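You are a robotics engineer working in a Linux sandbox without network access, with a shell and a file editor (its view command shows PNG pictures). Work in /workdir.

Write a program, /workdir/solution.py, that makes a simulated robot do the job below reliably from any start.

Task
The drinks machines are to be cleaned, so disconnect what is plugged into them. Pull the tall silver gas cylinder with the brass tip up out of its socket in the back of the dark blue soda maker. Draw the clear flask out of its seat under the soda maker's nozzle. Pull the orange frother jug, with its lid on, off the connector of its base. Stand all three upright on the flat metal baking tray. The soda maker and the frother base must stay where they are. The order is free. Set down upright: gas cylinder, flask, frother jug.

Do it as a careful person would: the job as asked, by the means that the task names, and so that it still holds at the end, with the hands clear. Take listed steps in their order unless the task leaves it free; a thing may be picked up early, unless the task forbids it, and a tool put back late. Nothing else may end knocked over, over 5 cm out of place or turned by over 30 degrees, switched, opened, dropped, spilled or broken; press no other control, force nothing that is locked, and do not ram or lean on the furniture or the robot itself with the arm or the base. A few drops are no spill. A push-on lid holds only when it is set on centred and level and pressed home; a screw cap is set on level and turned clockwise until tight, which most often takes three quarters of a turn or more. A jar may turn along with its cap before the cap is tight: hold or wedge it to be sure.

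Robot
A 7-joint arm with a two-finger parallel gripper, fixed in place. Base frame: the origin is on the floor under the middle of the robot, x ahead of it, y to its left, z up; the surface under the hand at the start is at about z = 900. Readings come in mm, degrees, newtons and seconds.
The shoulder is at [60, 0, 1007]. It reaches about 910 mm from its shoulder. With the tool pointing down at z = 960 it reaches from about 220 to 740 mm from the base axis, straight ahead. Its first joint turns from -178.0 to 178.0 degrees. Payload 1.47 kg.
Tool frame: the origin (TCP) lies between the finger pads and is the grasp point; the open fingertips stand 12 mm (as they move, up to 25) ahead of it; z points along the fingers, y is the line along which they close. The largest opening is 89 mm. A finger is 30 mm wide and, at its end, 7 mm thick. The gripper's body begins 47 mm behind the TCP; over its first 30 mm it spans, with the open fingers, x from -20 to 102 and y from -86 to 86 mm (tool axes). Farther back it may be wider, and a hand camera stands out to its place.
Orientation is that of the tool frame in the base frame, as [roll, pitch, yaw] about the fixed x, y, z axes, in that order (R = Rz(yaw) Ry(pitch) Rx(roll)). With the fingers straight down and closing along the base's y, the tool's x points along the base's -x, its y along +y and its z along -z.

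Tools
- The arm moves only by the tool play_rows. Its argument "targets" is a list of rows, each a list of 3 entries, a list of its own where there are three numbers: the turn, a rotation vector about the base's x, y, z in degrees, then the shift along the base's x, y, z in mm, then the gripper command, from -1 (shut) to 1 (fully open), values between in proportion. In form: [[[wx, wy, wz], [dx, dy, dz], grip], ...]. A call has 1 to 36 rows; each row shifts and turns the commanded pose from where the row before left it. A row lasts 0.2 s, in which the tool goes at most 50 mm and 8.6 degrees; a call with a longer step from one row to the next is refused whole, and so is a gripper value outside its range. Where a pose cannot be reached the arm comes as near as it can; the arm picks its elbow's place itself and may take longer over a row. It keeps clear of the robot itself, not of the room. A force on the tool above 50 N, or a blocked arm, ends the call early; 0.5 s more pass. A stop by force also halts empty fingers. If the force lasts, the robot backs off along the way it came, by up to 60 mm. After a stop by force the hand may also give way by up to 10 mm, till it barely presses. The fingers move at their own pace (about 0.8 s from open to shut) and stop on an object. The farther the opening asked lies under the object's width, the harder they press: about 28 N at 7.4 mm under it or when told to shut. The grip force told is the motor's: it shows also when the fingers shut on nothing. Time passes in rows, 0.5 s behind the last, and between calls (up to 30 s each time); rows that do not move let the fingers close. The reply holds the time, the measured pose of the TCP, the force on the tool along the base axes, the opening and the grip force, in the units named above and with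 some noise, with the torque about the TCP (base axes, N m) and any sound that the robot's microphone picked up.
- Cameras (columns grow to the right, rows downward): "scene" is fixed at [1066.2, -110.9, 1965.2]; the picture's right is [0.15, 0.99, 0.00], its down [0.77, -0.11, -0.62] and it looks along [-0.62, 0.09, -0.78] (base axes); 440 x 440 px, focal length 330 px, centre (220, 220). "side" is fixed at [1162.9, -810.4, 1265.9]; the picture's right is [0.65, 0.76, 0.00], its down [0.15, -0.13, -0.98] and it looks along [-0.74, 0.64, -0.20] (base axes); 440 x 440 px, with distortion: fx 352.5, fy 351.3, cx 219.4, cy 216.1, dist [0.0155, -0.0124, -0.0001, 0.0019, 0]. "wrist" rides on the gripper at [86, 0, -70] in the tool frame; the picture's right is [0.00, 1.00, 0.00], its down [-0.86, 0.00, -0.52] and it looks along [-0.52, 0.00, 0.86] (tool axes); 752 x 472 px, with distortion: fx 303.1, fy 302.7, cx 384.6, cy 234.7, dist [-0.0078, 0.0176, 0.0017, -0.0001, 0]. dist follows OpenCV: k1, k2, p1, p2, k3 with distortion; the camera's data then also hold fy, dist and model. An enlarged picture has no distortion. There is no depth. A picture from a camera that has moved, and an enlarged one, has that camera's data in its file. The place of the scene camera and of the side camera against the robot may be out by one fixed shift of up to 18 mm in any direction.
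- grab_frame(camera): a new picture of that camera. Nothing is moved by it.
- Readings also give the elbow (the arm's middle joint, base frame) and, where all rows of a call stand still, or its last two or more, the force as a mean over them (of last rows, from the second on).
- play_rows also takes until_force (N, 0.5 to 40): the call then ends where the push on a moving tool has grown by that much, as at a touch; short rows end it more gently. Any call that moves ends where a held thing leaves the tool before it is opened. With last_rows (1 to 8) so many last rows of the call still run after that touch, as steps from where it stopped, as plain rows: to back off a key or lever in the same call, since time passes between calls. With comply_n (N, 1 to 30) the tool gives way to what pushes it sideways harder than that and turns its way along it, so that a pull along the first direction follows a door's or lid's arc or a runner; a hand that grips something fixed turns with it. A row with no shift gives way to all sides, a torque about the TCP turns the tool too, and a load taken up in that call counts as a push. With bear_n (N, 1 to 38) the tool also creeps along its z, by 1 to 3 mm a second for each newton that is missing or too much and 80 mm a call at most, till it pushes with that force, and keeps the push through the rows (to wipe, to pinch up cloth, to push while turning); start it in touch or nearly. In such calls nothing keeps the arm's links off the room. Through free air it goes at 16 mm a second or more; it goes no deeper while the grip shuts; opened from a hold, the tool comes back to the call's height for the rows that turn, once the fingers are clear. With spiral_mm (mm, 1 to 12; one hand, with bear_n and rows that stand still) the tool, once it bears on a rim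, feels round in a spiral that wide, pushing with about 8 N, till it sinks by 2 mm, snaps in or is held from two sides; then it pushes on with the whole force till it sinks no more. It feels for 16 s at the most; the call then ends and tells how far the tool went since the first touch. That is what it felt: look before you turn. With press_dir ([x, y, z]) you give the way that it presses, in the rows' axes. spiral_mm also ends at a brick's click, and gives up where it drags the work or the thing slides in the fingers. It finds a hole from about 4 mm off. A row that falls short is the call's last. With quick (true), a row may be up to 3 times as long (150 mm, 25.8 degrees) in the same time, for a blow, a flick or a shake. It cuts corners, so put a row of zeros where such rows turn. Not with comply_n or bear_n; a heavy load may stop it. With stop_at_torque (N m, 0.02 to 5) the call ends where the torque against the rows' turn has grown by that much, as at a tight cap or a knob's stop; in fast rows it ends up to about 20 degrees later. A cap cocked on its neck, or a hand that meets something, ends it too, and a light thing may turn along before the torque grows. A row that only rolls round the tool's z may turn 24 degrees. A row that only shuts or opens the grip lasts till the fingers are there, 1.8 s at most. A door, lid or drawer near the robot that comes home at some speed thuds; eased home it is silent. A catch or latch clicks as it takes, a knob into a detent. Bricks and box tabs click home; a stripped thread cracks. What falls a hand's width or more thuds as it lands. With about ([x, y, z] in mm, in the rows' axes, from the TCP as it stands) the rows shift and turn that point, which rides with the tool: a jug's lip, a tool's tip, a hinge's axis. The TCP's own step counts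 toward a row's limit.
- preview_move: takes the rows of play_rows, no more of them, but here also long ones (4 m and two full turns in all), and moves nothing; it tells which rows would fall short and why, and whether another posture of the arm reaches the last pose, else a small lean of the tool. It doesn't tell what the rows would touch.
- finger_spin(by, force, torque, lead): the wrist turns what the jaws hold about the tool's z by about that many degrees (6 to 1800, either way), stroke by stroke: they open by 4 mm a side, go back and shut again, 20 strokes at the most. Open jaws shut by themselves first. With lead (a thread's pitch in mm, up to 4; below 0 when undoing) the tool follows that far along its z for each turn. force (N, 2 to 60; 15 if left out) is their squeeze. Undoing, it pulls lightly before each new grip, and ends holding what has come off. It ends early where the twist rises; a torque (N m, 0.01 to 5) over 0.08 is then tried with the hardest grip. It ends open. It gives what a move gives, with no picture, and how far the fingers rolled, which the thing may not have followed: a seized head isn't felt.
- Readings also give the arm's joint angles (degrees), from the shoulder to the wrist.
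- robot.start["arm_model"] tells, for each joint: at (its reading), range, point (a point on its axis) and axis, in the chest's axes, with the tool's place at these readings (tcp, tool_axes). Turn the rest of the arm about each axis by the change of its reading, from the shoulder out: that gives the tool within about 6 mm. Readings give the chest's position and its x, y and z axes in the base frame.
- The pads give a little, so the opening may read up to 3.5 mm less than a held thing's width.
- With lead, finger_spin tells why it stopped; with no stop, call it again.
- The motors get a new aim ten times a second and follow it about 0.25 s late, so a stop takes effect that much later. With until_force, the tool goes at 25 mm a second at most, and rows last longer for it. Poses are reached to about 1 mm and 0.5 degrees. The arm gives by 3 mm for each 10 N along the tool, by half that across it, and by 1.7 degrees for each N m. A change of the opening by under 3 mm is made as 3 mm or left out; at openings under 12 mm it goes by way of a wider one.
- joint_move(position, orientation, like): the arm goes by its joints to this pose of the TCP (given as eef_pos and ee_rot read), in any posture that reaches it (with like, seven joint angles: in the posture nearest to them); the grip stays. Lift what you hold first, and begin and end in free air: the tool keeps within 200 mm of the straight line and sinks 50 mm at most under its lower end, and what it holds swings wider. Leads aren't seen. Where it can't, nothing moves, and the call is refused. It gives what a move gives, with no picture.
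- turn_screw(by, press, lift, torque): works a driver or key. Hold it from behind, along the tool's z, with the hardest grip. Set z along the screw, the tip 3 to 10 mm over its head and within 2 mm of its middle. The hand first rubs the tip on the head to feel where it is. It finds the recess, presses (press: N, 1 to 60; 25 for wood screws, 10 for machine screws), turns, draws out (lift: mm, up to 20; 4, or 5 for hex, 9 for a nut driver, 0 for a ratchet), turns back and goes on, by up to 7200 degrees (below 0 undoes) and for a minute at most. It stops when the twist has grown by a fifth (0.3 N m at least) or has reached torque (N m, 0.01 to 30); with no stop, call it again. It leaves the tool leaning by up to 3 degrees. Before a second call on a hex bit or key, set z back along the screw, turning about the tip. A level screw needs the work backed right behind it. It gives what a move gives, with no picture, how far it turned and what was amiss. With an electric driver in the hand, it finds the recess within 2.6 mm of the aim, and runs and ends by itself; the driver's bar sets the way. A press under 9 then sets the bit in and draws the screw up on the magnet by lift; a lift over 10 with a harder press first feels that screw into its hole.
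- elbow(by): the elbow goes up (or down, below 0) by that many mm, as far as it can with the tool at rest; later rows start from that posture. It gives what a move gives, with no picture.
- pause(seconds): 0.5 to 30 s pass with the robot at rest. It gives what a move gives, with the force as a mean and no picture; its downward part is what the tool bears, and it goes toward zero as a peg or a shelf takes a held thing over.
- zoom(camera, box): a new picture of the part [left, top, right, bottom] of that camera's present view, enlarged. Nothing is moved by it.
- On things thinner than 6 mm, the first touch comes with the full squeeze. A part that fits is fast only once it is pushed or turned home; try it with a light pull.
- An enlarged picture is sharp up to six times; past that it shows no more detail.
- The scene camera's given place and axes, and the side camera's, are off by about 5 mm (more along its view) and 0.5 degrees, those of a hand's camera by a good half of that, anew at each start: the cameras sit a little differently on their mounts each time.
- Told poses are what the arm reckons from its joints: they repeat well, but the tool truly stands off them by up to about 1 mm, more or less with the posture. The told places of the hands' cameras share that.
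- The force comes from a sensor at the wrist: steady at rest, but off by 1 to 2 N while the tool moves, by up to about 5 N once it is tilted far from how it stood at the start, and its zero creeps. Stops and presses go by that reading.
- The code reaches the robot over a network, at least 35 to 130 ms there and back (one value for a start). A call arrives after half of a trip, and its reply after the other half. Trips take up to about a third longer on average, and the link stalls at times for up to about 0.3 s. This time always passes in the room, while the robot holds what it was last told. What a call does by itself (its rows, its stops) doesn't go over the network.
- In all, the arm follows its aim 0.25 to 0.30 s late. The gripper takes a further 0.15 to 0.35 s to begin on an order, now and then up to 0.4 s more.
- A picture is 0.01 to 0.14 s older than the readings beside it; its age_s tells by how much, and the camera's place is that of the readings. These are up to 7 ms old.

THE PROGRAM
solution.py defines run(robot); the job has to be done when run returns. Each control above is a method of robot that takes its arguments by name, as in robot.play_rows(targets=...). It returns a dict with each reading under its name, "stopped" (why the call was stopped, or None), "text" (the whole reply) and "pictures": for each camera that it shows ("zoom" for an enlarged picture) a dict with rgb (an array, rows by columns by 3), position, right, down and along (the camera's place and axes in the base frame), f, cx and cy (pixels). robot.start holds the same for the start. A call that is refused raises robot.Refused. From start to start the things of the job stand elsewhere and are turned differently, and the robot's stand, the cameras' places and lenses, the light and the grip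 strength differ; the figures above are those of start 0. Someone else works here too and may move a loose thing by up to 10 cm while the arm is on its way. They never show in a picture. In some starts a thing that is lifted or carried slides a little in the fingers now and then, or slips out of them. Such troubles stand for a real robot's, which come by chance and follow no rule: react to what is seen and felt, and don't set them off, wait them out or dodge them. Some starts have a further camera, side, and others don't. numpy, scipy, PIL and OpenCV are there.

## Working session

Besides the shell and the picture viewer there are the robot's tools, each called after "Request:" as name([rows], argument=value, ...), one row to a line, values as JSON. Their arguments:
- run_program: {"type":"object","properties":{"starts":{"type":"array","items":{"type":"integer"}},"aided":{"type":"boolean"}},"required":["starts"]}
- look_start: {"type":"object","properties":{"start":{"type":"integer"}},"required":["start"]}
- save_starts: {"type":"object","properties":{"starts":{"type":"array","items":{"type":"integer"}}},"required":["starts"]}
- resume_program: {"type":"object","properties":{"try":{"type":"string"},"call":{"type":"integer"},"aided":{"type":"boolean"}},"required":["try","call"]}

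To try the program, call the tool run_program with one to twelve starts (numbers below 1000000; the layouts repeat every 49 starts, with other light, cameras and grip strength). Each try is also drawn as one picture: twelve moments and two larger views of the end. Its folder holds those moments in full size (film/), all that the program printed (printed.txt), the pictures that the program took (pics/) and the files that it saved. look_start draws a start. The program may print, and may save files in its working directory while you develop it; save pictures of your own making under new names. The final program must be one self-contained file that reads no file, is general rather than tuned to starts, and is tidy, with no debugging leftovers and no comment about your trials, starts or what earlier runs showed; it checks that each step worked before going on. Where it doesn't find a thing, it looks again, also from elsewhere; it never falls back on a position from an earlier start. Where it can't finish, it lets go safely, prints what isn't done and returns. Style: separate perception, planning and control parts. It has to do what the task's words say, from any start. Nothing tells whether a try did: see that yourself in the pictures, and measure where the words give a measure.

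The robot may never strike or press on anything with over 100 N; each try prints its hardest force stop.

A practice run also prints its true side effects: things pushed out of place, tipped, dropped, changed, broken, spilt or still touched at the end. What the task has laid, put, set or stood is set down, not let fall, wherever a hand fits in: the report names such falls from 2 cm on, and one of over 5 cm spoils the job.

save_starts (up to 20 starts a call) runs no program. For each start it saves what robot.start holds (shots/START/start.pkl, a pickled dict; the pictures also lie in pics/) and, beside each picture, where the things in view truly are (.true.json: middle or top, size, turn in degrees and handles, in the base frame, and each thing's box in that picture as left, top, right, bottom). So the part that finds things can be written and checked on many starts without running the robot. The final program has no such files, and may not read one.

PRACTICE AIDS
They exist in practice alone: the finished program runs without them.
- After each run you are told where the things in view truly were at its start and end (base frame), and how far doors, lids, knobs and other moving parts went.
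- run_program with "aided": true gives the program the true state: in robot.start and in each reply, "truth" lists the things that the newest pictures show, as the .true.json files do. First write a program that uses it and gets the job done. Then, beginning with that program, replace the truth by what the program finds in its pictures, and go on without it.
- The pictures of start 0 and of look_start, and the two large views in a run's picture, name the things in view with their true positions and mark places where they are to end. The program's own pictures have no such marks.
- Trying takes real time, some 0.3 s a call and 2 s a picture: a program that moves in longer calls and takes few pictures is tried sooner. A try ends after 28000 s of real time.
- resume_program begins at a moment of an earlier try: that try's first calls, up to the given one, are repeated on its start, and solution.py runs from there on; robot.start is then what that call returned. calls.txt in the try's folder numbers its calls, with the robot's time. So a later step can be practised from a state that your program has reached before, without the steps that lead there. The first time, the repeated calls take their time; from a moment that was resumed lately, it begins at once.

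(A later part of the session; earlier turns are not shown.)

```bash
cd /workdir && cat dev/src/c_plan.py
```

```text
# =============================================================================
# Planning
# =============================================================================

# Capsules (link, one end, other end, radius) of the arm standing straight up, from the shoulder.
ARM_CAPSULES = [
    (0, (0, 0, -240), (0, 0, -70), 52), (1, (0, 0, 0), (0, 80, 0), 51),
    (2, (0, 85, 0), (0, 85, 105), 49), (2, (0, 45, 108), (0, 0, 110), 49),
    (2, (0, 0, 165), (0, 0, 165), 48), (3, (15, 0, 215), (15, 0, 215), 50),
    (3, (45, 10, 285), (52, -25, 293), 51), (4, (52, -72, 293), (-25, -72, 390), 49),
    (4, (-25, -35, 392), (-25, 0, 395), 51), (5, (-25, 0, 445), (-25, 0, 495), 45),
    (5, (-25, -35, 540), (-25, -56, 635), 44), (6, (-25, 10, 635), (-25, -20, 635), 48),
    (6, (-65, 0, 632), (-105, 0, 625), 50), (6, (-60, 0, 675), (-101, 0, 675), 45),
    (6, (-101, 0, 715), (-101, 0, 715), 43)]
ELBOW_STRAIGHT = 28.0
CAMERA_PLACE, CAMERA_DIP = np.array([86.0, 0.0, -70.0]), 28.0
STOP_COST = 15.0
MARGIN, LEG_MARGIN = 17.0, 9.0


def prism(x, y, yaw, half_x, half_y, radius, foot, top):
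    """An upright box with rounded corners; with no half sizes, a round post."""
    return np.array([x, y, np.radians(yaw), half_x, half_y, radius, foot, top], float)


ROBOT_STAND = [prism(25, 42, 0, 155, 180, 0, 0, 750), prism(-100, 170, 0, 0, 0, 65, 0, 1520),
               prism(-100, 168, 0, 85, 100, 20, 1470, 1630), prism(-1350, 0, 0, 1000, 2000, 0, 0, 2500)]


# Things that aren't looked for are taken to fill these blocks: lower at the counter's front, higher farther off.
CLUTTER = [prism(1230, 0, 0, 1000, 2000, 0, 0, TABLE + 120), prism(1570, 0, 0, 1000, 2000, 0, 0, TABLE + 180),
           prism(1230, 1610, 0, 1000, 1000, 0, 0, TABLE + 160)]


def counter(height):
    return prism(1230, 0, 0, 1000, 2000, 0, 0, TABLE + height)


def prisms_of(things):
    """Prisms that stand for the parts of the things."""
    found = []
    for thing in things:
        for part in SHAPES[thing.name]:
            if isinstance(part, Box):
                pieces = [(part.u, (-max(part.half_widths), max(part.half_widths)), 0, part.z)]
            elif isinstance(part, Round):
                rings = np.vstack([np.linspace(a, b, 1 + int(abs(a[1] - b[1]) // 6), endpoint=False)
                                   for a, b in zip(part.profile, part.profile[1:])] + [part.profile[-1]])
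                pieces = [((part.u, part.u), (part.v, part.v), (r0 + r1) / 2, (z0, z1))
                          for (z0, r0), (z1, r1) in zip(rings, rings[1:])]
            else:
                ends = np.linspace(part.start, part.end, 2 + int(abs(part.end[2] - part.start[2]) // 80))
                pieces = [((a[0], b[0]), (a[1], b[1]), part.radius, (min(a[2], b[2]) - part.radius, max(a[2], b[2]) + part.radius))
                          for a, b in zip(ends, ends[1:])]
            for u, v, radius, z in pieces:
                x, y, _ = thing.place([np.mean(u), np.mean(v), 0])
                found.append(prism(x, y, thing.yaw, np.ptp(u) / 2, np.ptp(v) / 2, radius, *(thing.foot + np.array(z))))
    return found


def load_spheres(thing, pos, rot):
    """Rows of (x, y, z, radius) in the tool frame that stand for a thing held with the tool at this pose."""
    rows = []
    for part in SHAPES[thing.name]:
        if isinstance(part, Rod):
            rows += [(*end, part.radius + 2) for end in (part.start, part.end)]
        else:
            heights, radii = np.array(part.profile, float).T
            for z in np.arange(heights[0] + 11, heights[-1], 22):
                radius = np.interp(z, heights, radii) + 1.5
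                rows.append((part.u, part.v, np.clip(z, radius - 4, max(heights[-1] - radius + 8, heights[0] + 11)), radius))
    rows = np.array(rows, float)
    return np.column_stack([(thing.place(rows[:, :3]) - pos) @ rot, rows[:, 3]])


def tool_axes(azimuth, pitch, camera_up=True):
    """Fingers along `azimuth`, dipped by `pitch`, closing along a level line."""
    z = np.cos(np.radians(pitch)) * heading(azimuth) - np.sin(np.radians(pitch)) * UP
    y = heading(azimuth + (-90 if camera_up else 90))
    return np.column_stack([np.cross(y, z), y, z])


def prism_distance(points, prisms):
    """Signed distance of points (..., 3) to each prism: (..., len(prisms))."""
    x, y, yaw, half_x, half_y, radius, foot, top = np.asarray(prisms, np.float32).T
    points = points.astype(np.float32)
    dx, dy, z = points[..., 0, None] - x, points[..., 1, None] - y, points[..., 2, None]
    u = np.abs(dx * np.cos(yaw) + dy * np.sin(yaw)) - half_x
    v = np.abs(dy * np.cos(yaw) - dx * np.sin(yaw)) - half_y
    return corner_distance(corner_distance(u, v) - radius, np.maximum(z - top, foot - z))


def corner_distance(a, b):
    return np.sqrt(np.maximum(a, 0) ** 2 + np.maximum(b, 0) ** 2) + np.minimum(np.maximum(a, b), 0)


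def hand_spheres(opening):
    """Rows of (x, y, z, radius) in the tool frame: palm, camera, the box opposite it, and the fingers."""
    half = opening / 2
    swing = np.arcsin((half - 9) / 55)
    joint, bend = 55 * np.cos(swing) - 91, np.arcsin(35.5 / 55) - swing
    knuckle = (35 + 42.5 * np.cos(bend) - 20 * np.sin(bend), 42.5 * np.sin(bend) + 20 * np.cos(bend) - 91)
    spheres = [(0, 0, -88, 30), (91, 0, -86, 22), (70, 0, -103, 11), (50, 0, -116, 11), (0, -45, -170, 14)]
    for s in (-1, 1):
        spheres += [(0, s * 26, -88, 30), (0, s * 12, -128, 40), (-44, s * 7, -96, 17), (-44, s * 7, -114, 17)]
        spheres += [(x, s * y, -59, 15) for x in (-10, 10) for y in (6, 18, 30, 40)]
        spheres += [(x, s * (half + 3.5), joint + 56, 4.5) for x in (-11, 0, 11)]
        spheres += [(x, s * (half + 7), joint + z, 7.5) for x in (-9, 9) for z in (43, 27)]
        spheres += [(0, s * (half + 11), joint + 13, 11), (0, s * (half + 26), joint, 11), (0, s * knuckle[0], knuckle[1], 12)]
    return np.array(spheres, float)


class Arm:
    """Kinematics for batches of postures (rows of seven joint angles in degrees)."""

    LEVER = 300.0

    def __init__(self, start):
        model = start["arm_model"]
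        chest, rot, shift = np.array(start["chest position"]), np.eye(3), np.zeros(3)
        points, axes = [], []
        for point, axis, angle in zip(model["point"], model["axis"], model["at"]):
            points.append(rot @ point + shift)
            axes.append(rot @ axis / np.linalg.norm(axis))
            undo = turn(-angle * axes[-1])
            rot, shift = undo @ rot, undo @ (shift - points[-1]) + points[-1]
        self.points, self.axes = np.array(points) + chest, np.array(axes)
        self.tcp = rot @ model["tcp"] + shift + chest
        self.tcp_axes = Rotation.from_matrix(rot @ np.array(model["tool_axes"]).T).as_matrix()
        self.low, self.high = (np.array(model["range"], float) + [10, -10]).T
        self.low[3] = ELBOW_STRAIGHT
        self.skew = np.array([np.cross(np.eye(3), a) for a in self.axes])
        self.skew2 = self.skew @ self.skew
        links, spheres = [], []
        for link, a, b, radius in ARM_CAPSULES:
            for centre in np.linspace(a, b, int(np.ceil(np.linalg.norm(np.subtract(a, b)) / 45)) + 1):
                links.append(link)
                spheres.append([*(centre + self.points[0]), radius])
        self.sphere_links, self.spheres = np.array(links), np.array(spheres)

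    def links(self, q):
        """Turn and shift of every link from where it lies in the upright posture."""
        angle = np.radians(np.atleast_2d(q))[:, :, None, None]
        local = np.eye(3) + np.sin(angle) * self.skew + (1 - np.cos(angle)) * self.skew2
        offset = self.points[..., None] - local @ self.points[..., None]
        rot, shift = np.empty((len(local), 8, 3, 3)), np.zeros((len(local), 8, 3, 1))
        rot[:, 0] = np.eye(3)
        for j in range(7):
            shift[:, j + 1] = shift[:, j] + rot[:, j] @ offset[:, j]
            rot[:, j + 1] = rot[:, j] @ local[:, j]
        return rot, shift[..., 0]

    def tool(self, q, links=None):
        rot, shift = links or self.links(q)
        return rot[:, 7] @ self.tcp + shift[:, 7], rot[:, 7] @ self.tcp_axes

    def _jacobian(self, links, point):
        """Shift of a point (mm) and turn (mm at LEVER) for a radian of each joint: (n, 7, 6)."""
        rot, shift = links
        spin = (rot[:, :7] @ self.axes[..., None])[..., 0]
        pivot = (rot[:, :7] @ self.points[..., None])[..., 0] + shift[:, :7]
        return np.concatenate([np.cross(spin, point[:, None] - pivot), spin * self.LEVER], axis=2)

    def solve(self, seeds, pos, rot, steps=3):
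        """The postures that the least joint motion from the seeds leads to, and which of them reach the pose."""
        q = np.array(seeds, float).reshape(-1, 7)
        for step in range(steps + 1):
            links = self.links(q)
            at, axes = self.tool(q, links)
            error = np.hstack([pos - at, np.radians(turn_between(axes, rot)) * self.LEVER])
            miss = np.linalg.norm(error, axis=1)
            if step == steps or miss.max() < 0.1:
                return q, (miss < 0.5) & (q > self.low).all(axis=1) & (q < self.high).all(axis=1)
            jac, damping = self._jacobian(links, at), (10 + 2 * miss)[:, None, None] * np.eye(6)
            move = np.degrees(jac @ np.linalg.solve(jac.transpose(0, 2, 1) @ jac + damping, error[..., None]))[..., 0]
            move *= np.minimum(1, 30 / (np.abs(move).max(axis=1, keepdims=True) + 1e-9))
            q = np.clip(q + move, self.low, self.high)

    def bulk(self, q, hand):
        """Rows of (x, y, z, radius): the spheres of the arm and the hand in one posture."""
        (rot,), (shift,) = self.links(q)
        (pos,), (axes,) = self.tool(q)
        centres = (rot[self.sphere_links] @ self.spheres[:, :3, None])[..., 0] + shift[self.sphere_links]
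        return np.column_stack([np.vstack([centres, hand[:, :3] @ axes.T + pos]), np.r_[self.spheres[:, 3], hand[:, 3]]])

    def stretch(self, pos, rot):
        """The least distance from the shoulder to the wrist with the tool at these places."""
        offset = self.tcp - self.points[5]
        along, to_axis = offset[2], np.linalg.norm(offset[:2])
        way = pos - along * rot[:, 2] - self.points[0]
        ahead = way @ rot[:, 2]
        return np.hypot(ahead, np.sqrt(np.maximum((way ** 2).sum(axis=-1) - ahead ** 2, 0)) - to_axis)

    def elbow(self, q):
        """The elbow's height, the joint motion that lifts it with the tool at rest, and mm gained per degree."""
        rot, shift = links = self.links(q)
        elbow = rot[:, 3] @ self.points[3] + shift[:, 3]
        free = np.linalg.svd(self._jacobian(links, self.tool(q, links)[0]))[0][:, :, 6]
        gain = np.radians((self._jacobian(links, elbow)[:, :3, 2] * free[:, :3]).sum(axis=1))
        return elbow[:, 2], free * np.sign(gain)[:, None], np.abs(gain)


def move_length(moves):
    """Size of moves (rows of shift, turn and elbow rise) in mm, a degree counting as four."""
    return np.maximum(np.linalg.norm(moves[..., :3], axis=-1), 4 * np.linalg.norm(moves[..., 3:6], axis=-1))


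def move_between(pos, rot, to_pos, to_rot):
    spin = turn_between(rot, to_rot)
    return np.concatenate([to_pos - pos, spin, np.zeros_like(spin[..., :1])], axis=-1)


def shift_by(vector):
    return np.r_[vector, np.zeros(4)]


class Space:
    """Clearance of the arm from itself and from obstacles, and of the hand (spheres in the tool frame) from its own.

    `slack` lets the hand come that much nearer than the arm, for the work close to the machines.
    """

    def __init__(self, arm, arm_obstacles, hand_obstacles, hand, slack=0.0):
        self.arm = arm
        self.arm_prisms, self.hand_prisms = (np.array(list(p) + ROBOT_STAND) for p in (arm_obstacles, hand_obstacles))
        self.centres = np.vstack([arm.spheres[:, :3], hand[:, :3] @ arm.tcp_axes.T + arm.tcp])
        self.radii = np.r_[arm.spheres[:, 3], hand[:, 3] - slack].astype(np.float32)
        self.links = np.r_[arm.sphere_links, np.full(len(hand), 7)]
        apart = self.links[:, None] - self.links[None, :]
        self.pairs = np.nonzero((apart >= 4) | ((self.links[:, None] == 7) & (self.links[None, :] == 4)))

    def clearance(self, q):
        rot, shift = self.arm.links(q)
        centres = np.empty((len(rot), len(self.links), 3), np.float32)
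        for link in range(8):
            mine = self.links == link
            centres[:, mine] = self.centres[mine] @ rot[:, link].transpose(0, 2, 1) + shift[:, link, None]
        a, b = self.pairs
        room = (np.linalg.norm(centres[:, a] - centres[:, b], axis=2) - self.radii[a] - self.radii[b]).min(axis=1)
        for part, prisms in ((self.links == 7, self.hand_prisms), ((self.links >= 2) & (self.links < 7), self.arm_prisms)):
            room = np.minimum(room, (prism_distance(centres[:, part], prisms).min(axis=2) - self.radii[part]).min(axis=1))
        return room

    def sweep(self, q, moves, margin):
        """Predicts straight tool moves and elbow swings from postures, as far as each keeps its margin.

        Gives the postures reached, the part of each move that is made, and a cost that grows with joint
        travel and tightness. A move that begins inside the margin may not come any closer.
        """
        q, moves = np.array(q, float).reshape(-1, 7), np.reshape(moves, (-1, 7))
        pos, rot = self.arm.tool(q)
        stride, rise = 1 / np.ceil(move_length(moves) / 14 + 1e-6), moves[:, 6]
        done, cost, room = np.zeros(len(q)), np.zeros(len(q)), self.clearance(q)
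        live = np.arange(len(q))
        while len(live):
            seeds, good, swung = q[live], np.ones(len(live), bool), rise[live] != 0
            if swung.any():
                which = live[swung]
                _, way, gain = self.arm.elbow(q[which])
                stride[which] = np.minimum(7 * gain / np.abs(rise[which]), 1 - done[which])
                seeds[swung] += way * (stride[which] * rise[which] / (gain + 1e-9))[:, None]
                good[swung] = gain > 0.15
            part = moves[live] * (done[live] + stride[live])[:, None]
            new, solved = self.arm.solve(seeds, pos[live] + part[:, :3], turn(part[:, 3:6]) @ rot[live])
            travel, new_room = np.abs(new - q[live]).max(axis=1), self.clearance(new)
            good &= solved & (travel < 9) & (new_room >= np.minimum(margin, room[live] - 0.05))
            live, new, travel, new_room = live[good], new[good], travel[good], new_room[good]
            q[live], room[live] = new, new_room
            cost[live] += (1 + travel / 3) * (1 + (np.maximum(0, 50 - new_room) / 20) ** 2)
            done[live] += stride[live]
            live = live[done[live] < 0.9999]
        return q, done.round(3), cost

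    def follow(self, q, legs, margin):
        """End postures and costs of making moves (n, legs, 7) in turn from n postures; the cost is infinite where one fails."""
        q, total = np.array(q, float).reshape(-1, 7), np.zeros(len(legs))
        for leg in np.swapaxes(legs, 0, 1):
< truncated lines 278-343 >
...arest(np.clip(targets, self.arm.low, self.arm.high))
        q = tree.postures[nodes]
        step = (targets - q) * np.minimum(1, rng.uniform(30, 100, count) / (gaps + 1))[:, None]
        moves = move_between(*self.arm.tool(q), *self.arm.tool(q + step))
        if self.upright:
            moves[:, 3:5] = 0
        swings = moves[1::6]
        swings[:] = 0
        swings[:, 6] = rng.uniform(-150, 150, len(swings))
        return tree.grow(self.space, nodes, moves, MARGIN + 6)

    def _join(self, ahead, behind, a, b):
        """Whole paths through those pairs of nodes that a move and an elbow swing link: (path, root of behind)."""
        there = behind.postures[b]
        moves = move_between(*self.arm.tool(ahead.postures[a]), *self.arm.tool(there))
        q, part, _ = self.space.sweep(ahead.postures[a], moves, MARGIN)
        swings = np.zeros_like(moves)
        swings[:, 6] = (self.arm.elbow(there)[0] - self.arm.elbow(q)[0]) * (part == 1)
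        swung, made, _ = self.space.sweep(q, swings, MARGIN)
        joins = []
        for i in np.nonzero(part == 1)[0]:
            rest = [-move for move in behind.paths[b[i]][::-1]]
            for posture, swing in ((q[i], []), (swung[i], [swings[i] * made[i]])):
                if np.abs(posture - there[i]).max() < 45 and all(abs(s[6]) > 6 for s in swing):
                    joins.append((ahead.paths[a[i]] + [moves[i]] + swing + rest, behind.roots[b[i]]))
        return joins

    def _vary(self, start, path):
        """The path with a stop or a swing left out, or with its stops shifted a little."""
        rng, stops = self.rng, [[*(x[0] for x in self.arm.tool(start)), 0.0]]
        for move in path:
            if move[6]:
                stops[-1][2] += move[6]
            else:
                stops.append([stops[-1][0] + move[:3], turn(move[3:6]) @ stops[-1][1], 0.0])
        if len(stops) > 2 and rng.random() < 0.6:
            first = rng.integers(1, len(stops) - 1)
            del stops[first:min(first + rng.geometric(0.6), len(stops) - 1)]
        size = rng.random() ** 2
        for i, stop in enumerate(stops):
            stop[2] *= rng.choice([0, 1, rng.uniform(0.6, 1.4)], p=[0.2, 0.6, 0.2])
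            if 0 < i < len(stops) - 1 and rng.random() < 0.5:
                stop[0] = stop[0] + rng.normal(0, 50 * size, 3)
                stop[1] = turn(rng.normal(0, 18 * size, 3) * (UP if self.upright else 1)) @ stop[1]
        path = []
        for stop, following in zip(stops, stops[1:] + [None]):
            path += [np.r_[np.zeros(6), stop[2]]] if abs(stop[2]) > 6 else []
            path += [move_between(*stop[:2], *following[:2])] if following else []
        return path

    def _polish(self, start, path, goal, cost):
        idle = 0
        for _ in range(14):
            if idle == 2 or len(path) == 1:
                break
            paths = [self._vary(start, path) for _ in range(self.BATCH)]
            costs = self.judge(start, paths, [goal] * len(paths))
            idle = 0 if costs.min() < cost - 8 else idle + 1
            if costs.min() < cost:
                path, cost = paths[np.argmin(costs)], costs.min()
        return path

    def route(self, start, goals, rounds=50):
        """The goal chosen and the moves to it, or None."""
        if not goals:
            return None
        behind = Tree([goal.posture for goal in goals], [goal.cost + goal.leg_cost for goal in goals])
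        ahead, best, spare = Tree([start], [0.0]), (np.inf, None, None), 2
        a, b = np.zeros(self.BATCH, int), self.rng.integers(len(goals), size=self.BATCH)
        for _ in range(rounds):
            joins = self._join(ahead, behind, a, b)
            if joins:
                costs = self.judge(start, [path for path, _ in joins], [goals[root] for _, root in joins])
                path, root = joins[np.argmin(costs)]
                best = min(best, (costs.min(), path, goals[root]), key=lambda way: way[0])
            if np.isfinite(best[0]):
                spare -= 1
                if spare < 0 or len(best[1]) == 1:
                    break
            new_a, new_b = self._wander(ahead, behind), self._wander(behind, ahead)
            a = np.r_[0, new_a, ahead.nearest(behind.postures[new_b])[0]]
            b = np.r_[behind.nearest(ahead.postures[np.r_[0, new_a]])[0], new_b]
        return (best[2], self._polish(start, best[1], best[2], best[0])) if np.isfinite(best[0]) else None


# A pose to work at: the fingers' opening there, the thing as it then stands, and how much this choice is disliked.
Work = namedtuple("Work", "pos rot opening thing cost")
# A posture in free room, the legs from it in to the work and out again, and their costs.
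Goal = namedtuple("Goal", "posture legs cost leg_cost work")
# One half of a visit: the hand with its load, what it keeps clear of, and the move that takes it off the work.
Side = namedtuple("Side", "hand obstacles first")
LEGS_IN = 3


class Planner:
    """Turns poses to work at into goals, with the low and tight moves that lead in to them and out again."""

    SLACK = 8.0

    def __init__(self, arm, rng):
        self.arm, self.rng = arm, rng

    def free_space(self, things, hand):
        obstacles = prisms_of(things) + CLUTTER
        return Space(self.arm, obstacles, obstacles, hand)

    def leg_space(self, things, floor, hand, hand_obstacles=()):
        return Space(self.arm, prisms_of(things) + [counter(floor)], hand_obstacles, hand, self.SLACK)

    def postures(self, poses, space, margin, seeds=30):
        """Random postures that reach the poses with room to spare, the pose of each, and its room."""
        which = np.repeat(np.arange(len(poses)), seeds)
        pos, rot = (np.array([pose[k] for pose in poses])[which] for k in (0, 1))
        q, good = self.arm.solve(self.rng.uniform(self.arm.low, self.arm.high, (len(which), 7)), pos, rot, 25)
        q, which = q[good], which[good]
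        room = np.concatenate([space.clearance(part) for part in np.array_split(q, 1 + len(q) // 200)])
        return q[room > margin], which[room > margin], room[room > margin]

    def looks(self, target, things, others, hand):
        """Goals from which the hand camera has a free view of the target, past the other things."""
        rng, obstacles, poses = self.rng, prisms_of(others) + ROBOT_STAND, []
        for _ in range(60):
            dip, camera_up = rng.uniform(25, 70), rng.random() < 0.6
            azimuth = bearing(target - self.arm.points[0]) + rng.uniform(-75, 75)
            rot = tool_axes(azimuth, dip + CAMERA_DIP * (-1 if camera_up else 1), camera_up)
            eye = target - rng.uniform(290, 420) * rot @ [-np.sin(np.radians(CAMERA_DIP)), 0, np.cos(np.radians(CAMERA_DIP))]
            if prism_distance(np.linspace(eye, target, 20)[:-3], obstacles).min() > 40:
                poses.append((eye - rot @ CAMERA_PLACE, rot))
        if not poses:
            return []
        q, _, room = self.postures(poses, self.free_space(things, hand), MARGIN + 20, 8)
        return [Goal(posture, np.zeros((0, 7)), 2 * max(0, 70 - free), 0, None) for posture, free in zip(q, room)]

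    def escape(self, q, space):
        """The shift that gains the most room from a tight place, and the room it ends with."""
        ways = self.rng.normal(size=(150, 3))
        ways *= 15 / np.linalg.norm(ways, axis=1, keepdims=True)
        postures, rooms = np.tile(q, (len(ways), 1)), []
        for _ in range(5):
            postures = space.sweep(postures, np.pad(ways, ((0, 0), (0, 4))), np.inf)[0]
            rooms.append(space.clearance(postures))
        best = np.argmax(np.sum(rooms, axis=0))
        return shift_by(self.arm.tool(postures[best])[0][0] - self.arm.tool(q)[0][0]), rooms[-1][best]

    def ways_out(self, q, side, things, floor, tries):
        """From each posture the best of some random ways to free room: legs (n, 3, 7), end postures, costs.

        After the side's first move comes a level one that keeps to the robot's side, then a steep one up.
        """
        rng, space = self.rng, self.leg_space(things, floor, side.hand, side.obstacles)
        off, first_cost = space.follow(q, np.tile(shift_by(side.first), (len(q), 1, 1)), LEG_MARGIN)
        off, count = np.repeat(off, tries, axis=0), len(q) * tries
        pos, rot = self.arm.tool(off)
        legs = np.zeros((count, 3, 7))
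        legs[:, 0, :3] = side.first
        inward = bearing(self.arm.points[0] - pos)
        way = np.where(rng.random(count) < 0.4, bearing(-rot[:, :, 2]) + rng.normal(0, 25, count), inward + rng.uniform(-130, 130, count))
        reach = rng.uniform(20, 180, count) * (rng.random(count) < 0.7)
        legs[:, 1, :3] = heading(way) * reach[:, None]
        legs[:, 1, 0] = np.minimum(legs[:, 1, 0], np.maximum(15, 560 - pos[:, 0]))
        to_radial = wrapped(inward + 180 - bearing(rot[:, :, 2])) * (np.abs(rot[:, 2, 2]) < 0.8)
        legs[:, 1, 5] = np.clip(to_radial * rng.uniform(-0.3, 0.8, count), -reach / 2, reach / 2) * (rng.random(count) < 0.7)
        lowest = (pos[:, None, 2] + rot[:, 2] @ side.hand[:, :3].T - side.hand[:, 3]).min(axis=1)
        rise = np.maximum(0, rng.choice([block[7] for block in CLUTTER[:2]], count) + MARGIN + rng.uniform(8, 40, count) - lowest)
        drift = rise * rng.uniform(0, 1.2, count) * (rng.random(count) < 0.7)
        legs[:, 2, :3] = heading(inward + rng.normal(0, 45, count)) * drift[:, None] + UP * rise[:, None]
        legs[:, 2, 5] = np.clip(to_radial * rng.uniform(-0.2, 0.6, count), -rise / 2, rise / 2) * (rng.random(count) < 0.6)
        ends, cost = space.follow(off, legs[:, 1:], LEG_MARGIN + 1)
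        outward = np.maximum(0, -(legs[:, 1, :3] * heading(inward)).sum(axis=1))
        cost += np.repeat(first_cost, tries) + 0.3 * reach + 0.1 * drift + outward
        cost[self.free_space(things, side.hand).clearance(ends) < MARGIN + 2] = np.inf
        best = np.arange(len(q)) * tries + cost.reshape(-1, tries).argmin(axis=1)
        return legs[best], ends[best], cost[best]

    def visits(self, works, sides, things, floor, wanted=7):
        """Goals at the best of the works; `sides` gives a work's way in (backward) and its way out."""
        works = sorted(works, key=lambda work: work.cost + self.rng.uniform(0, 60))[:120]
        if not works:
            return []
        q, which, room = self.postures(works, self.leg_space(things, floor, hand_spheres(40)), LEG_MARGIN + 1)
        order = {i: works[i].cost + 6 * max(0, 40 - room[which == i].max()) + self.rng.uniform(0, 30) for i in set(which)}
        goals, served = [], 0
        for rank, i in enumerate((sorted(order, key=order.get)[:30] * 3)[:60]):
            tries = 10 + 5 * (rank - 2 * served)
            mine = q[which == i][np.argsort(-np.minimum(room[which == i], 30), kind="stable")[:8]]
            way_in, way_out = sides(works[i])
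            legs_out, _, cost_out = self.ways_out(mine, way_out, things, floor, int(np.clip(tries, 10, 70)))
            made = np.isfinite(cost_out)
            if not made.any():
                continue
            legs_in, starts, cost_in = self.ways_out(mine[made], way_in, things, floor, 20)
            for start, a, b, cost in zip(starts, legs_in, legs_out[made], cost_in + cost_out[made]):
                if np.isfinite(cost):
                    goals.append(Goal(start, np.vstack([-a[::-1], b]), works[i].cost + 0.2 * cost, 0.3 * cost, works[i]))
            served += np.isfinite(cost_in).any()
            if served == wanted:
                break
        return goals


def hand_room(hand, places, rot, obstacles):
    """The least clearance of the hand's spheres with the tool at any of these places."""
    centres = hand[:, :3] @ rot.T + np.reshape(places, (-1, 1, 3))
    return (prism_distance(centres, obstacles).min(axis=2) - hand[:, 3]).min()


# How each thing is held: the point in its frame, its width there, the lift that frees it from its seat, and how
# far the fingers must draw back to be clear of it.
Hold = namedtuple("Hold", "point width lift back")
HOLDS = {"gas cylinder": Hold((0, 0, 291), 23, 55, 45), "flask": Hold((0, 0, 206), 42, 12, 50), "frother jug": Hold((81, 0, 78), 12, 25, 45)}


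def grasp_styles(thing):
    """Rows of (azimuth, pitch, camera up, how far the held point lies ahead of the TCP, opening, cost)."""
    if thing.name == "frother jug":
        return [(thing.yaw + side * (90 + skew), pitch, True, ahead, 28, 6 * abs(pitch - 37) + 1.5 * abs(skew - 10) + 5 * (ahead - 10))
                for side in (-1, 1) for skew in range(-10, 31, 5) for pitch in (30, 33, 36, 40) for ahead in (10, 14)]
    if thing.name == "flask":
        return [(thing.yaw + around, pitch, up, ahead, opening, pitch + 40 * (not up) + 3 * (ahead - 7))
                for around in range(0, 360, 10) for pitch, up in ((0, True), (10, True), (5, False), (15, False), (22, False))
                for ahead, opening in ((7, 62), (13, 54))]
    return [(thing.yaw + around, pitch, up, ahead, opening, 0.5 * abs(pitch - 25) + 40 * (not up) + 3 * (ahead - 6))
            for around in range(0, 360, 5) for pitch in (-10, 5, 20, 35, 50, 65, 80) for up in (True, False)
            for ahead, opening in ((6, 44), (15, 34))]


def grasps(arm, thing, things):
    """The poses from which the open hand fits round the thing."""
    obstacles, point, works = prisms_of(things), thing.place(HOLDS[thing.name].point), []
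    for azimuth, pitch, camera_up, ahead, opening, cost in grasp_styles(thing):
        rot = tool_axes(azimuth, pitch, camera_up)
        pos = point - ahead * rot[:, 2]
        stretch = arm.stretch(pos, rot)
        if stretch < 647:
            room = hand_room(hand_spheres(opening), [pos - back * rot[:, 2] for back in (0, 10, 20, 35)], rot, obstacles)
            if room > 1.2:
                works.append(Work(pos, rot, opening, thing, cost + 12 * max(0, 10 - room) + max(0, stretch - 600)))
    return works


def open_side(work, things):
    return Side(hand_spheres(work.opening), prisms_of(things), -HOLDS[work.thing.name].back * work.rot[:, 2])


def loaded_side(work, others, lift):
    hand = np.vstack([hand_spheres(HOLDS[work.thing.name].width), load_spheres(work.thing, work.pos, work.rot)])
    return Side(hand, prisms_of(others), UP * lift)


def settings(arm, grasp, spot, others):
    """The poses at which the held thing stands on the spot, turned any way."""
    hand, obstacles, works = loaded_side(grasp, others, 0).hand, prisms_of(others), []
    for azimuth in range(-180, 180, 10):
        spin = azimuth - bearing(grasp.rot[:, 2])
        thing = grasp.thing.moved(spot - grasp.thing.origin, spin)
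        pos, rot = spot + turn(UP * spin) @ (grasp.pos - grasp.thing.origin), turn(UP * spin) @ grasp.rot
        stretch, room = arm.stretch(pos, rot), hand_room(hand, [pos, pos + 40 * UP], rot, obstacles)
        if stretch < 635 and room > 12:
            works.append(Work(pos, rot, grasp.opening, thing, 3 * max(0, 40 - room) + max(0, stretch - 580)))
    return works
```

```bash
cd /workdir && sed -n 272,348p dev/src/c_plan.py
```

```text
        return q, done.round(3), cost

    def follow(self, q, legs, margin):
        """End postures and costs of making moves (n, legs, 7) in turn from n postures; the cost is infinite where one fails."""
        q, total = np.array(q, float).reshape(-1, 7), np.zeros(len(legs))
        for leg in np.swapaxes(legs, 0, 1):
            live = np.isfinite(total) & leg.any(axis=1)
            if live.any():
                q[live], part, cost = self.sweep(q[live], leg[live], margin)
                total[live] += np.where(part == 1, cost, np.inf)
        return q, total


class Tree:
    """Postures that predicted moves lead to from a set of roots."""

    WEIGHT = np.array([1.0, 1.0, 0.7, 0.8, 0.5, 0.5, 0.35])

    def __init__(self, roots, costs):
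        self.postures, self.costs = np.array(roots, float), np.array(costs, float)
        self.roots, self.paths = list(range(len(roots))), [[] for _ in roots]

    def nearest(self, q):
        """For each posture the node that is near and cheap, and its distance."""
        gaps = np.linalg.norm((q[:, None] - self.postures) * self.WEIGHT, axis=2)
        nodes = np.argmin(gaps + 0.1 * self.costs, axis=1)
        return nodes, gaps[np.arange(len(q)), nodes]

    def grow(self, space, nodes, moves, margin):
        """Adds the places that the moves get to, and gives the new nodes."""
        q, part, cost = space.sweep(self.postures[nodes], moves, margin)
        moves = moves * part[:, None]
        kept = np.nonzero((move_length(moves) > 25) | (np.abs(moves[:, 6]) > 6))[0]
        self.paths += [self.paths[nodes[i]] + [moves[i]] for i in kept]
        self.roots += [self.roots[nodes[i]] for i in kept]
        self.costs = np.r_[self.costs, self.costs[nodes[kept]] + cost[kept] + STOP_COST]
        self.postures = np.vstack([self.postures, q[kept]])
        return np.arange(len(self.paths) - len(kept), len(self.paths))


class Router:
    """Finds straight tool moves and elbow swings to one of several goals, with two trees grown toward each other.

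    The goal's legs must be possible from where the way ends; `leg_space` judges the arm's part in them.
    """

    BATCH = 48

    def __init__(self, space, leg_space, rng, upright=False):
        self.arm, self.space, self.leg_space, self.rng, self.upright = space.arm, space, leg_space, rng, upright

    def judge(self, start, paths, goals):
        """The cost of each path (a list of moves) with its goal's legs; infinite where one can't be made."""
        moves = np.zeros((len(paths), max(map(len, paths)), 7))
        for row, path in zip(moves, paths):
            row[:len(path)] = np.reshape(path, (-1, 7))
        q, cost = self.space.follow(np.tile(start, (len(paths), 1)), moves, MARGIN)
        cost += [goal.cost + STOP_COST * len(path) for goal, path in zip(goals, paths)]
        made = np.nonzero(np.isfinite(cost))[0]
        if len(made):
            cost[made] += 0.5 * self.leg_space.follow(q[made], np.array([goals[i].legs for i in made]), LEG_MARGIN)[1]
        return cost

    def _wander(self, tree, other):
        """Grows a tree toward random postures, most of them on the way to the other tree."""
        count, rng = self.BATCH, self.rng
        here = tree.postures[rng.integers(len(tree.postures), size=count)]
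        mix = rng.uniform(0.2, 1, (count, 1))
        targets = (1 - mix) * here + mix * other.postures[other.nearest(here)[0]]
        targets += rng.normal(0, 60, (count, 7)) * rng.random((count, 1))
        targets[::5] = rng.uniform(self.arm.low, self.arm.high, targets[::5].shape)
        nodes, gaps = tree.nearest(np.clip(targets, self.arm.low, self.arm.high))
        q = tree.postures[nodes]
        step = (targets - q) * np.minimum(1, rng.uniform(30, 100, count) / (gaps + 1))[:, None]
        moves = move_between(*self.arm.tool(q), *self.arm.tool(q + step))
        if self.upright:
            moves[:, 3:5] = 0
```

```bash
cd /workdir && cat dev/src/x_ctl.py dev/src/x_truth.py dev/src/x_survey.py dev/data.py dev/off.py dev/both.sh
```

```text
import time,json
class Body:
    def __init__(self, robot):
        self.robot=robot;self.T={};self.note(robot.start);self.grip=1.0;self.held=None;self.log=[]
    def note(self,o):
        for t in o.get('truth',[]): self.T[t['name']]=t
        if 'joint angles' in o:
            self.reply=o
            self.q=np.array(o['joint angles']);self.pos=np.array(o['eef_pos']);self.rot=Rotation.from_euler('xyz',o['ee_rot'],degrees=True).as_matrix()
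        return o
    def call(self,name,tag='',**k):
        o=self.note(getattr(self.robot,name)(**k))
        if tag or o.get('stopped'): print('@',tag,name,o['clock'],o['eef_pos'],o['ee_rot'],'F',o['ft_force'],'T',o['torque'],'w',o['gripper_width'],o['gripper_force'],o['stopped'] or '',[l for l in o['text'].split('\n') if 'sound' in l.lower() or 'heard' in l.lower()] or '')
        return o
    def move(self,move,pace=30,tag='',**k):
        if move[6]: return self.call('elbow',tag,by=float(move[6]))
        n=max(2,int(np.ceil(1.35*move_length(move*[1,1,1,1.4,1.4,1.4,1])/pace)))
        t=(np.arange(n)+0.5)/n;w=np.minimum(1,np.minimum(t,1-t)/0.25);w/=w.sum()
        rows=[[(move[3:6]*s).tolist(),(move[:3]*s).tolist(),self.grip] for s in w]
        for part in np.array_split(np.arange(n),1+(n-1)//36):
            o=self.call('play_rows',tag,targets=[rows[i] for i in part],**k)
            if o['stopped']: break
        return o
    def fingers(self,opening,tag=''):
        self.grip=opening/44.5-1
        return self.call('play_rows',tag,targets=[[[0,0,0],[0,0,0],self.grip]]*3)
    def run(self,moves,space,pace=30,tag='',**k):
        pos,rot=self.pos,self.rot
        for m in moves:
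            if not m.any(): continue
            pos,rot=pos+m[:3],turn(m[3:6])@rot
            mv=m if m[6] else move_between(self.pos,self.rot,pos,rot)
            want=space.sweep(self.q,mv,-999)[0][0];q0=self.q
            o=self.move(mv,pace,tag,**k)
            print('  ','e' if m[6] else 'm',mv.round(0),'qerr',np.abs(self.q-want).max().round(1),'perr',np.linalg.norm(self.pos-pos).round(1),np.linalg.norm(turn_between(self.rot,rot)).round(1),'room',space.clearance(self.q)[0].round())
            if m[6]: print('ELBOW',m[6].round(),q0,'want',want.round(),'got',self.q,[space.arm.elbow(x)[0].round() for x in (q0,want,self.q)],o['elbow'])
            if self.held: self.slip()
            if o['stopped']: return False
        return True
    def slip(self):
        self.shot('wrist');t=self.T[self.held];az=bearing(self.rot[:,2]);o=self.reply
        print('SLIP',self.held,o['clock'],((np.array(t['centre'])-self.pos)@turn(UP*az)).round(0),'tilt',t['tilt'],'yaw',round(wrapped(t['yaw']-az)),'w',o['gripper_width'],o['gripper_force'],'F',o['ft_force'][2],'T',(np.array(o['torque'])@turn(UP*az)).round(2))
    def shot(self,*cams):
        for c in cams: self.call('grab_frame',camera=c)
def run(robot):
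    try: go(robot)
    finally: print(' '*2600)
def go(robot):
    b=Body(robot);arm=Arm(robot.start);rng=np.random.default_rng(0);P=Planner(arm,rng)
    K=truth_things(b.T);tray=K.pop('tray')
    for name,d in (('frother jug',(-20,-115,3)),('flask',(60,70,3)),('gas cylinder',(-70,110,3))):
        print('=====',name)
        things=list(K.values());others=[v for k,v in K.items() if k!=name]
        goals=P.visits(grasps(arm,K[name],things),lambda w:(open_side(w,things),loaded_side(w,others,HOLDS[name].lift)),others,112)
        H=hand_spheres(62 if name=='flask' else 44);sp=P.free_space(things,H)
        r=Router(sp,P.leg_space(others,112,H),rng).route(b.q,goals)
        if r is None: print('NO GRASP');continue
        g,moves=r;w=g.work;print('work',w.pos.round(),bearing(w.rot[:,2]).round(),w.rot[2].round(2),w.opening)
        b.fingers(w.opening)
        if not b.run(moves,sp): return
        b.shot('wrist')
        if not b.run(g.legs[:2],sp,15): return
        b.shot('wrist')
        b.move(move_between(b.pos,b.rot,w.pos,w.rot),10,'in',until_force=8)
        b.fingers(0,'shut');b.held=name.replace('flask','soda flask');b.slip()
        b.move(g.legs[3],5,'lift');b.slip()
        b.run(g.legs[4:],sp,15,'out');b.call('pause','w',seconds=0.5)
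        HL=loaded_side(w,others,0).hand;sp=P.free_space(others,HL)
        goals=P.visits(settings(arm,w,tray.place(d),others),lambda s:(loaded_side(s,others,40),open_side(s,others+[s.thing])),others,70)
        r=Router(sp,P.leg_space(others,70,HL),rng,True).route(b.q,goals)
        if r is None: print('NO PLACE');return
        p,moves=r
        if not b.run(moves,sp,25): return
        b.shot('wrist')
        if not b.run(p.legs[:2],sp,15): return
        b.call('pause','w',seconds=0.5);b.held=None
        b.move(shift_by(-UP*55),4,'down',until_force=2.5);b.call('pause','w',seconds=0.5)
        b.fingers(w.opening,'open');b.run(p.legs[3:],sp,15);b.shot('wrist');K[name]=p.work.thing
def truth_things(T):
    f=np.array(T['soda flask']['centre']);c=np.array(T['gas cylinder']['centre']);j=T['frother jug']
    yaw=float(bearing(f-c));p=T['lever citrus press']['centre'];t=T['baking tray']
    jy=j['yaw'];jc=np.array(j['centre'])-22*heading(jy)
    L=[Thing('soda maker',*f[:2],yaw),Thing('flask',*f[:2],yaw,920),Thing('gas cylinder',*c[:2],yaw,920),Thing('frother jug',*jc[:2],jy,924),Thing('frother base',*jc[:2]),
       Thing('tray',*t['centre'][:2],t['yaw']+90),Thing('citrus press',*p[:2],T['lever citrus press']['yaw']-90)]
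    return {t.name:t for t in L}
def hidden(K):
    ox,oy=K['frother base'].x-510,K['frother base'].y-500
    return [prism(820+ox,275+oy,0,0,0,125,900,1080),prism(680+ox,483+oy,0,10,0,55,900,1050),prism(335+ox,900+oy,0,30,485,0,900,1013),prism(385+ox,610+oy,0,25,25,0,900,990),
      prism(520+ox,770+oy,0,0,0,100,900,1060),prism(680+ox,-120+oy,0,0,50,38,900,995),prism(620+ox,85+oy,0,0,0,88,900,920)]
import time,json
class Body:
    def __init__(self, robot):
        self.robot=robot;self.T={};self.note(robot.start);self.grip=1.0;self.held=None;self.log=[]
    def note(self,o):
        for t in o.get('truth',[]): self.T[t['name']]=t
        if 'joint angles' in o:
            self.reply=o
            self.q=np.array(o['joint angles']);self.pos=np.array(o['eef_pos']);self.rot=Rotation.from_euler('xyz',o['ee_rot'],degrees=True).as_matrix()
        return o
    def call(self,name,tag='',**k):
        o=self.note(getattr(self.robot,name)(**k))
        if tag or o.get('stopped'): print('@',tag,name,o['clock'],o['eef_pos'],o['ee_rot'],'F',o['ft_force'],'T',o['torque'],'w',o['gripper_width'],o['gripper_force'],o['stopped'] or '',[l for l in o['text'].split('\n') if 'sound' in l.lower() or 'heard' in l.lower()] or '')
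        return o
    def move(self,move,pace=30,tag='',**k):
        if move[6]: return self.call('elbow',tag,by=float(move[6]))
        n=max(2,int(np.ceil(1.35*move_length(move*[1,1,1,1.4,1.4,1.4,1])/pace)))
        t=(np.arange(n)+0.5)/n;w=np.minimum(1,np.minimum(t,1-t)/0.25);w/=w.sum()
        rows=[[(move[3:6]*s).tolist(),(move[:3]*s).tolist(),self.grip] for s in w]
        for part in np.array_split(np.arange(n),1+(n-1)//36):
            o=self.call('play_rows',tag,targets=[rows[i] for i in part],**k)
            if o['stopped']: break
        return o
    def fingers(self,opening,tag=''):
        self.grip=opening/44.5-1
        return self.call('play_rows',tag,targets=[[[0,0,0],[0,0,0],self.grip]]*3)
    def run(self,moves,space,pace=30,tag='',**k):
        pos,rot=self.pos,self.rot
        for m in moves:
            if not m.any(): continue
            pos,rot=pos+m[:3],turn(m[3:6])@rot
            mv=m if m[6] else move_between(self.pos,self.rot,pos,rot)
            want=space.sweep(self.q,mv,-999)[0][0];q0=self.q
            o=self.move(mv,pace,tag,**k)
            print('  ','e' if m[6] else 'm',mv.round(0),'qerr',np.abs(self.q-want).max().round(1),'perr',np.linalg.norm(self.pos-pos).round(1),np.linalg.norm(turn_between(self.rot,rot)).round(1),'room',space.clearance(self.q)[0].round())
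            if m[6]: print('ELBOW',m[6].round(),q0,'want',want.round(),'got',self.q,[space.arm.elbow(x)[0].round() for x in (q0,want,self.q)],o['elbow'])
            if self.held: self.slip()
            if o['stopped']: return False
        return True
    def slip(self):
        self.shot('wrist');t=self.T[self.held];az=bearing(self.rot[:,2]);o=self.reply
        print('SLIP',self.held,o['clock'],((np.array(t['centre'])-self.pos)@turn(UP*az)).round(0),'tilt',t['tilt'],'yaw',round(wrapped(t['yaw']-az)),'w',o['gripper_width'],o['gripper_force'],'F',o['ft_force'][2],'T',(np.array(o['torque'])@turn(UP*az)).round(2))
    def shot(self,*cams):
        for c in cams: self.call('grab_frame',camera=c)
def run(robot):
    try: go(robot)
    finally: print(' '*2600)
import pickle
def go(robot):
    b=Body(robot);arm=Arm(robot.start);rng=np.random.default_rng(int(abs(b.pos[0])*10));P=Planner(arm,rng)
    K=truth_things(b.T);things=list(K.values());H=hand_spheres(89);sp=P.free_space(things,H);D=[]
    def keep(cam,p): D.append(dict(camera=cam,picture=p,q=b.q,pos=b.pos,rot=b.rot,opening=b.reply['gripper_width'],T=dict(b.T)))
    def shot(): keep('wrist',b.call('grab_frame',camera='wrist')['pictures']['wrist'])
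    for c,p in robot.start['pictures'].items(): keep(c,p)
    mv,room=P.escape(b.q,sp);print('escape',sp.clearance(b.q),mv.round(),room);b.run([mv],sp)
    for name,loc in (('citrus press',(0,0,230)),('tray',(0,0,0)),('soda maker',(-55,0,200)),('soda maker',(-55,0,200)),('frother jug',(20,0,60)),('frother jug',(20,0,60)),('soda maker',(-55,0,200))):
        t=time.time();others=[v for v in things if np.hypot(v.x-K[name].x,v.y-K[name].y)>130]
        goals=P.looks(K[name].place(loc),things,others,H)
        goals=[g for g in goals if np.linalg.norm(arm.tool(g.posture)[0][0]-b.pos)>170]
        r=Router(sp,sp,rng).route(b.q,goals);print('look',name,len(goals),r and len(r[1]),round(time.time()-t,1))
        if r is None: continue
        for m in r[1]:
            if not b.run([m],sp,40): break
        shot()
    pickle.dump(dict(start={k:v for k,v in robot.start.items() if k!='pictures'},shots=D),open('data.pkl','wb'))
import sys,os,pickle,glob; sys.path.insert(0,'/workdir/dev')
import numpy as np, cv2, lib
exec('\n'.join(open(f'/workdir/dev/src/{p}.py').read() for p in ('a_head','b_see','c_plan')))
def bodies(T):
    f=np.array(T['soda flask']['centre']);c=np.array(T['gas cylinder']['centre']);j=T['frother jug'];m=np.array(T['soda maker']['centre'])
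    yaw=float(bearing(f-c));p=T['lever citrus press']['centre'];t=T['baking tray']
    o=(f+c+123*heading(yaw)+m+54*heading(yaw))/3
    jy=j['yaw'];jc=np.array(j['centre'])-22*heading(jy)
    L=[Thing('soda maker',*o[:2],yaw,seated=('flask','gas cylinder')),Thing('frother base',*jc[:2],jy,seated=('frother jug',)),
       Thing('tray',*t['centre'][:2],t['yaw']+90),Thing('citrus press',*p[:2],T['lever citrus press']['yaw']-90)]
    return {t.name:t for t in L}
def survey(d):
    D=pickle.load(open(f'/workdir/runs/{d}/data.pkl','rb'));arm=Arm(D['start'])
    return [View(s['camera'],s['picture'],arm.bulk(s['q'],hand_spheres(s['opening']))) for s in D['shots']],bodies(D['shots'][-1]['T'])
def first(i):
    st=lib.start(i);arm=Arm(st);b=arm.bulk(np.array(st['joint angles']),hand_spheres(st['gripper_width']))
    return [View(c,p,b) for c,p in st['pictures'].items()],bodies(lib.truth(i))
DEV=[i for i in range(30) if i!=23]
SUR=[f'016_start{i}' for i in (1,3,4,5,8,9)]
def overlay(v,B,sc=2,crop=None,pad=20,patches=False):
    im=cv2.resize(v.rgb[:,:,::-1],None,fx=sc,fy=sc,interpolation=cv2.INTER_CUBIC);box=None
    for n,t in B.items():
        s=v.sight(t,[o for o in B.values() if o is not t],3000);uv=(v.project(t.place(s.outline))+0.5)*sc-0.5
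        for p in uv: cv2.circle(im,tuple((p*8).round().astype(int)),8,(255,0,255),-1,cv2.LINE_AA,3)
        if patches:
            for p in (v.project(t.place(s.patches))+0.5)*sc: cv2.circle(im,tuple(p.astype(int)),1,(0,255,255),-1)
        if n==crop and len(uv): box=np.maximum(uv.min(0)-pad,0).astype(int),(uv.max(0)+pad).astype(int)
    return im if box is None else im[box[0][1]:box[1][1],box[0][0]:box[1][0]]
def calibrated(d):
    V,B=survey(d);W=[v for v in V if v.camera=='wrist'];E=Estimate()
    for rep in range(2):
        for v in W:
            for t in B.values(): E.put(t,0.5,0.3)
            v.correct(E.errors['wrist']);E.fuse(v,list(B.values()));v.correct(E.errors['wrist'])
    return W,B,E
def err(t,b):
    s=SYMMETRY.get(t.name,360)
    return np.hypot(t.x-b.x,t.y-b.y),(t.yaw-b.yaw+s/2)%s-s/2
import sys,time; sys.path.insert(0,'/workdir/dev');sys.path.insert(0,'/workdir')
import lib, numpy as np
from solution import *
def runpath(sp,q,moves,true=None):
    m=99
    for mv in moves:
        n=1 if true is None else 5
        for k in range(n):
            q=sp.sweep(q,mv/n,-999)[0][0]
            if true is not None: m=min(m,true.clearance(q)[0])
    return q,round(float(m))
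def desc(moves): return ''.join('e' if m[6] else 'm' for m in moves)
def dw(w): return f'az{bearing(w.rot[:,2]):.0f} p{np.degrees(np.arcsin(-w.rot[2,2])):.0f}{"" if w.rot[2,0]>0 else "dn"} o{w.opening} c{w.cost:.0f}'
if __name__=='__main__':
  for i in map(int,sys.argv[1:]):
    st=lib.start(i);arm=Arm(st);rng=np.random.default_rng(0);q=np.array(st['joint angles']);P=Planner(arm,rng)
    K=truth_things(lib.truth(i));o=f'{i:2d} ';hid=hidden(K);tray=K.pop('tray')
    for name,d in (('frother jug',(-20,-110,3)),('flask',(30,15,3)),('gas cylinder',(-60,100,3))):
        t=time.time();things=list(K.values());others=[v for k,v in K.items() if k!=name]
        works=grasps(arm,K[name],things)
        goals=P.visits(works,lambda w:(open_side(w,things),loaded_side(w,others,HOLDS[name].lift)),others,112);tg=time.time()-t
        o+=f'| {name[-4:]} '
        H=hand_spheres(62 if name=='flask' else 44)
        r=Router(P.free_space(things,H),P.leg_space(others,112,H),rng).route(q,goals)
        if r is None: o+=f'NO GRASP ({len(works)},{len(goals)}) {time.time()-t:.0f}s';continue
        g,moves=r;sp=P.free_space(things,H);q,_=runpath(sp,q,moves);w=g.work
        o+=f'{dw(w)} {desc(moves)} {tg:.0f}+{time.time()-t-tg:.0f}s '
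        HL=loaded_side(w,others,0).hand
        q,m1=runpath(sp,q,g.legs[:3],Space(arm,hid,hid,hand_spheres(w.opening)));q,m2=runpath(sp,q,g.legs[3:],Space(arm,hid,hid,HL));o+=f'h{m1},{m2} '
        t=time.time();works=settings(arm,w,tray.place(d),others)
        goals=P.visits(works,lambda s:(loaded_side(s,others,40),open_side(s,others+[s.thing])),others,70);tg=time.time()-t
        r=Router(P.free_space(others,HL),P.leg_space(others,70,HL),rng,True).route(q,goals)
        if r is None: o+=f'NO PLACE ({len(works)},{len(goals)}) {time.time()-t:.0f}s {q.round()}';K.pop(name);continue
        p,moves=r;o+=f'-> az{bearing(p.work.rot[:,2]):.0f} {desc(moves)} {tg:.0f}+{time.time()-t-tg:.0f}s '
        q,_=runpath(sp,q,moves+list(p.legs));K[name]=p.work.thing
    print(o,flush=True)
#!/bin/bash
# both.sh script ids... : runs on two cores
export OMP_NUM_THREADS=1 OPENBLAS_NUM_THREADS=1
s=$1; shift; a=(); b=(); k=0
for i in "$@"; do if ((k++%2)); then b+=($i); else a+=($i); fi; done
timeout 560 python3 $s "${a[@]}" > /tmp/a.txt 2>&1 &
timeout 560 python3 $s "${b[@]}" > /tmp/b.txt 2>&1; wait
cat /tmp/a.txt /tmp/b.txt
```

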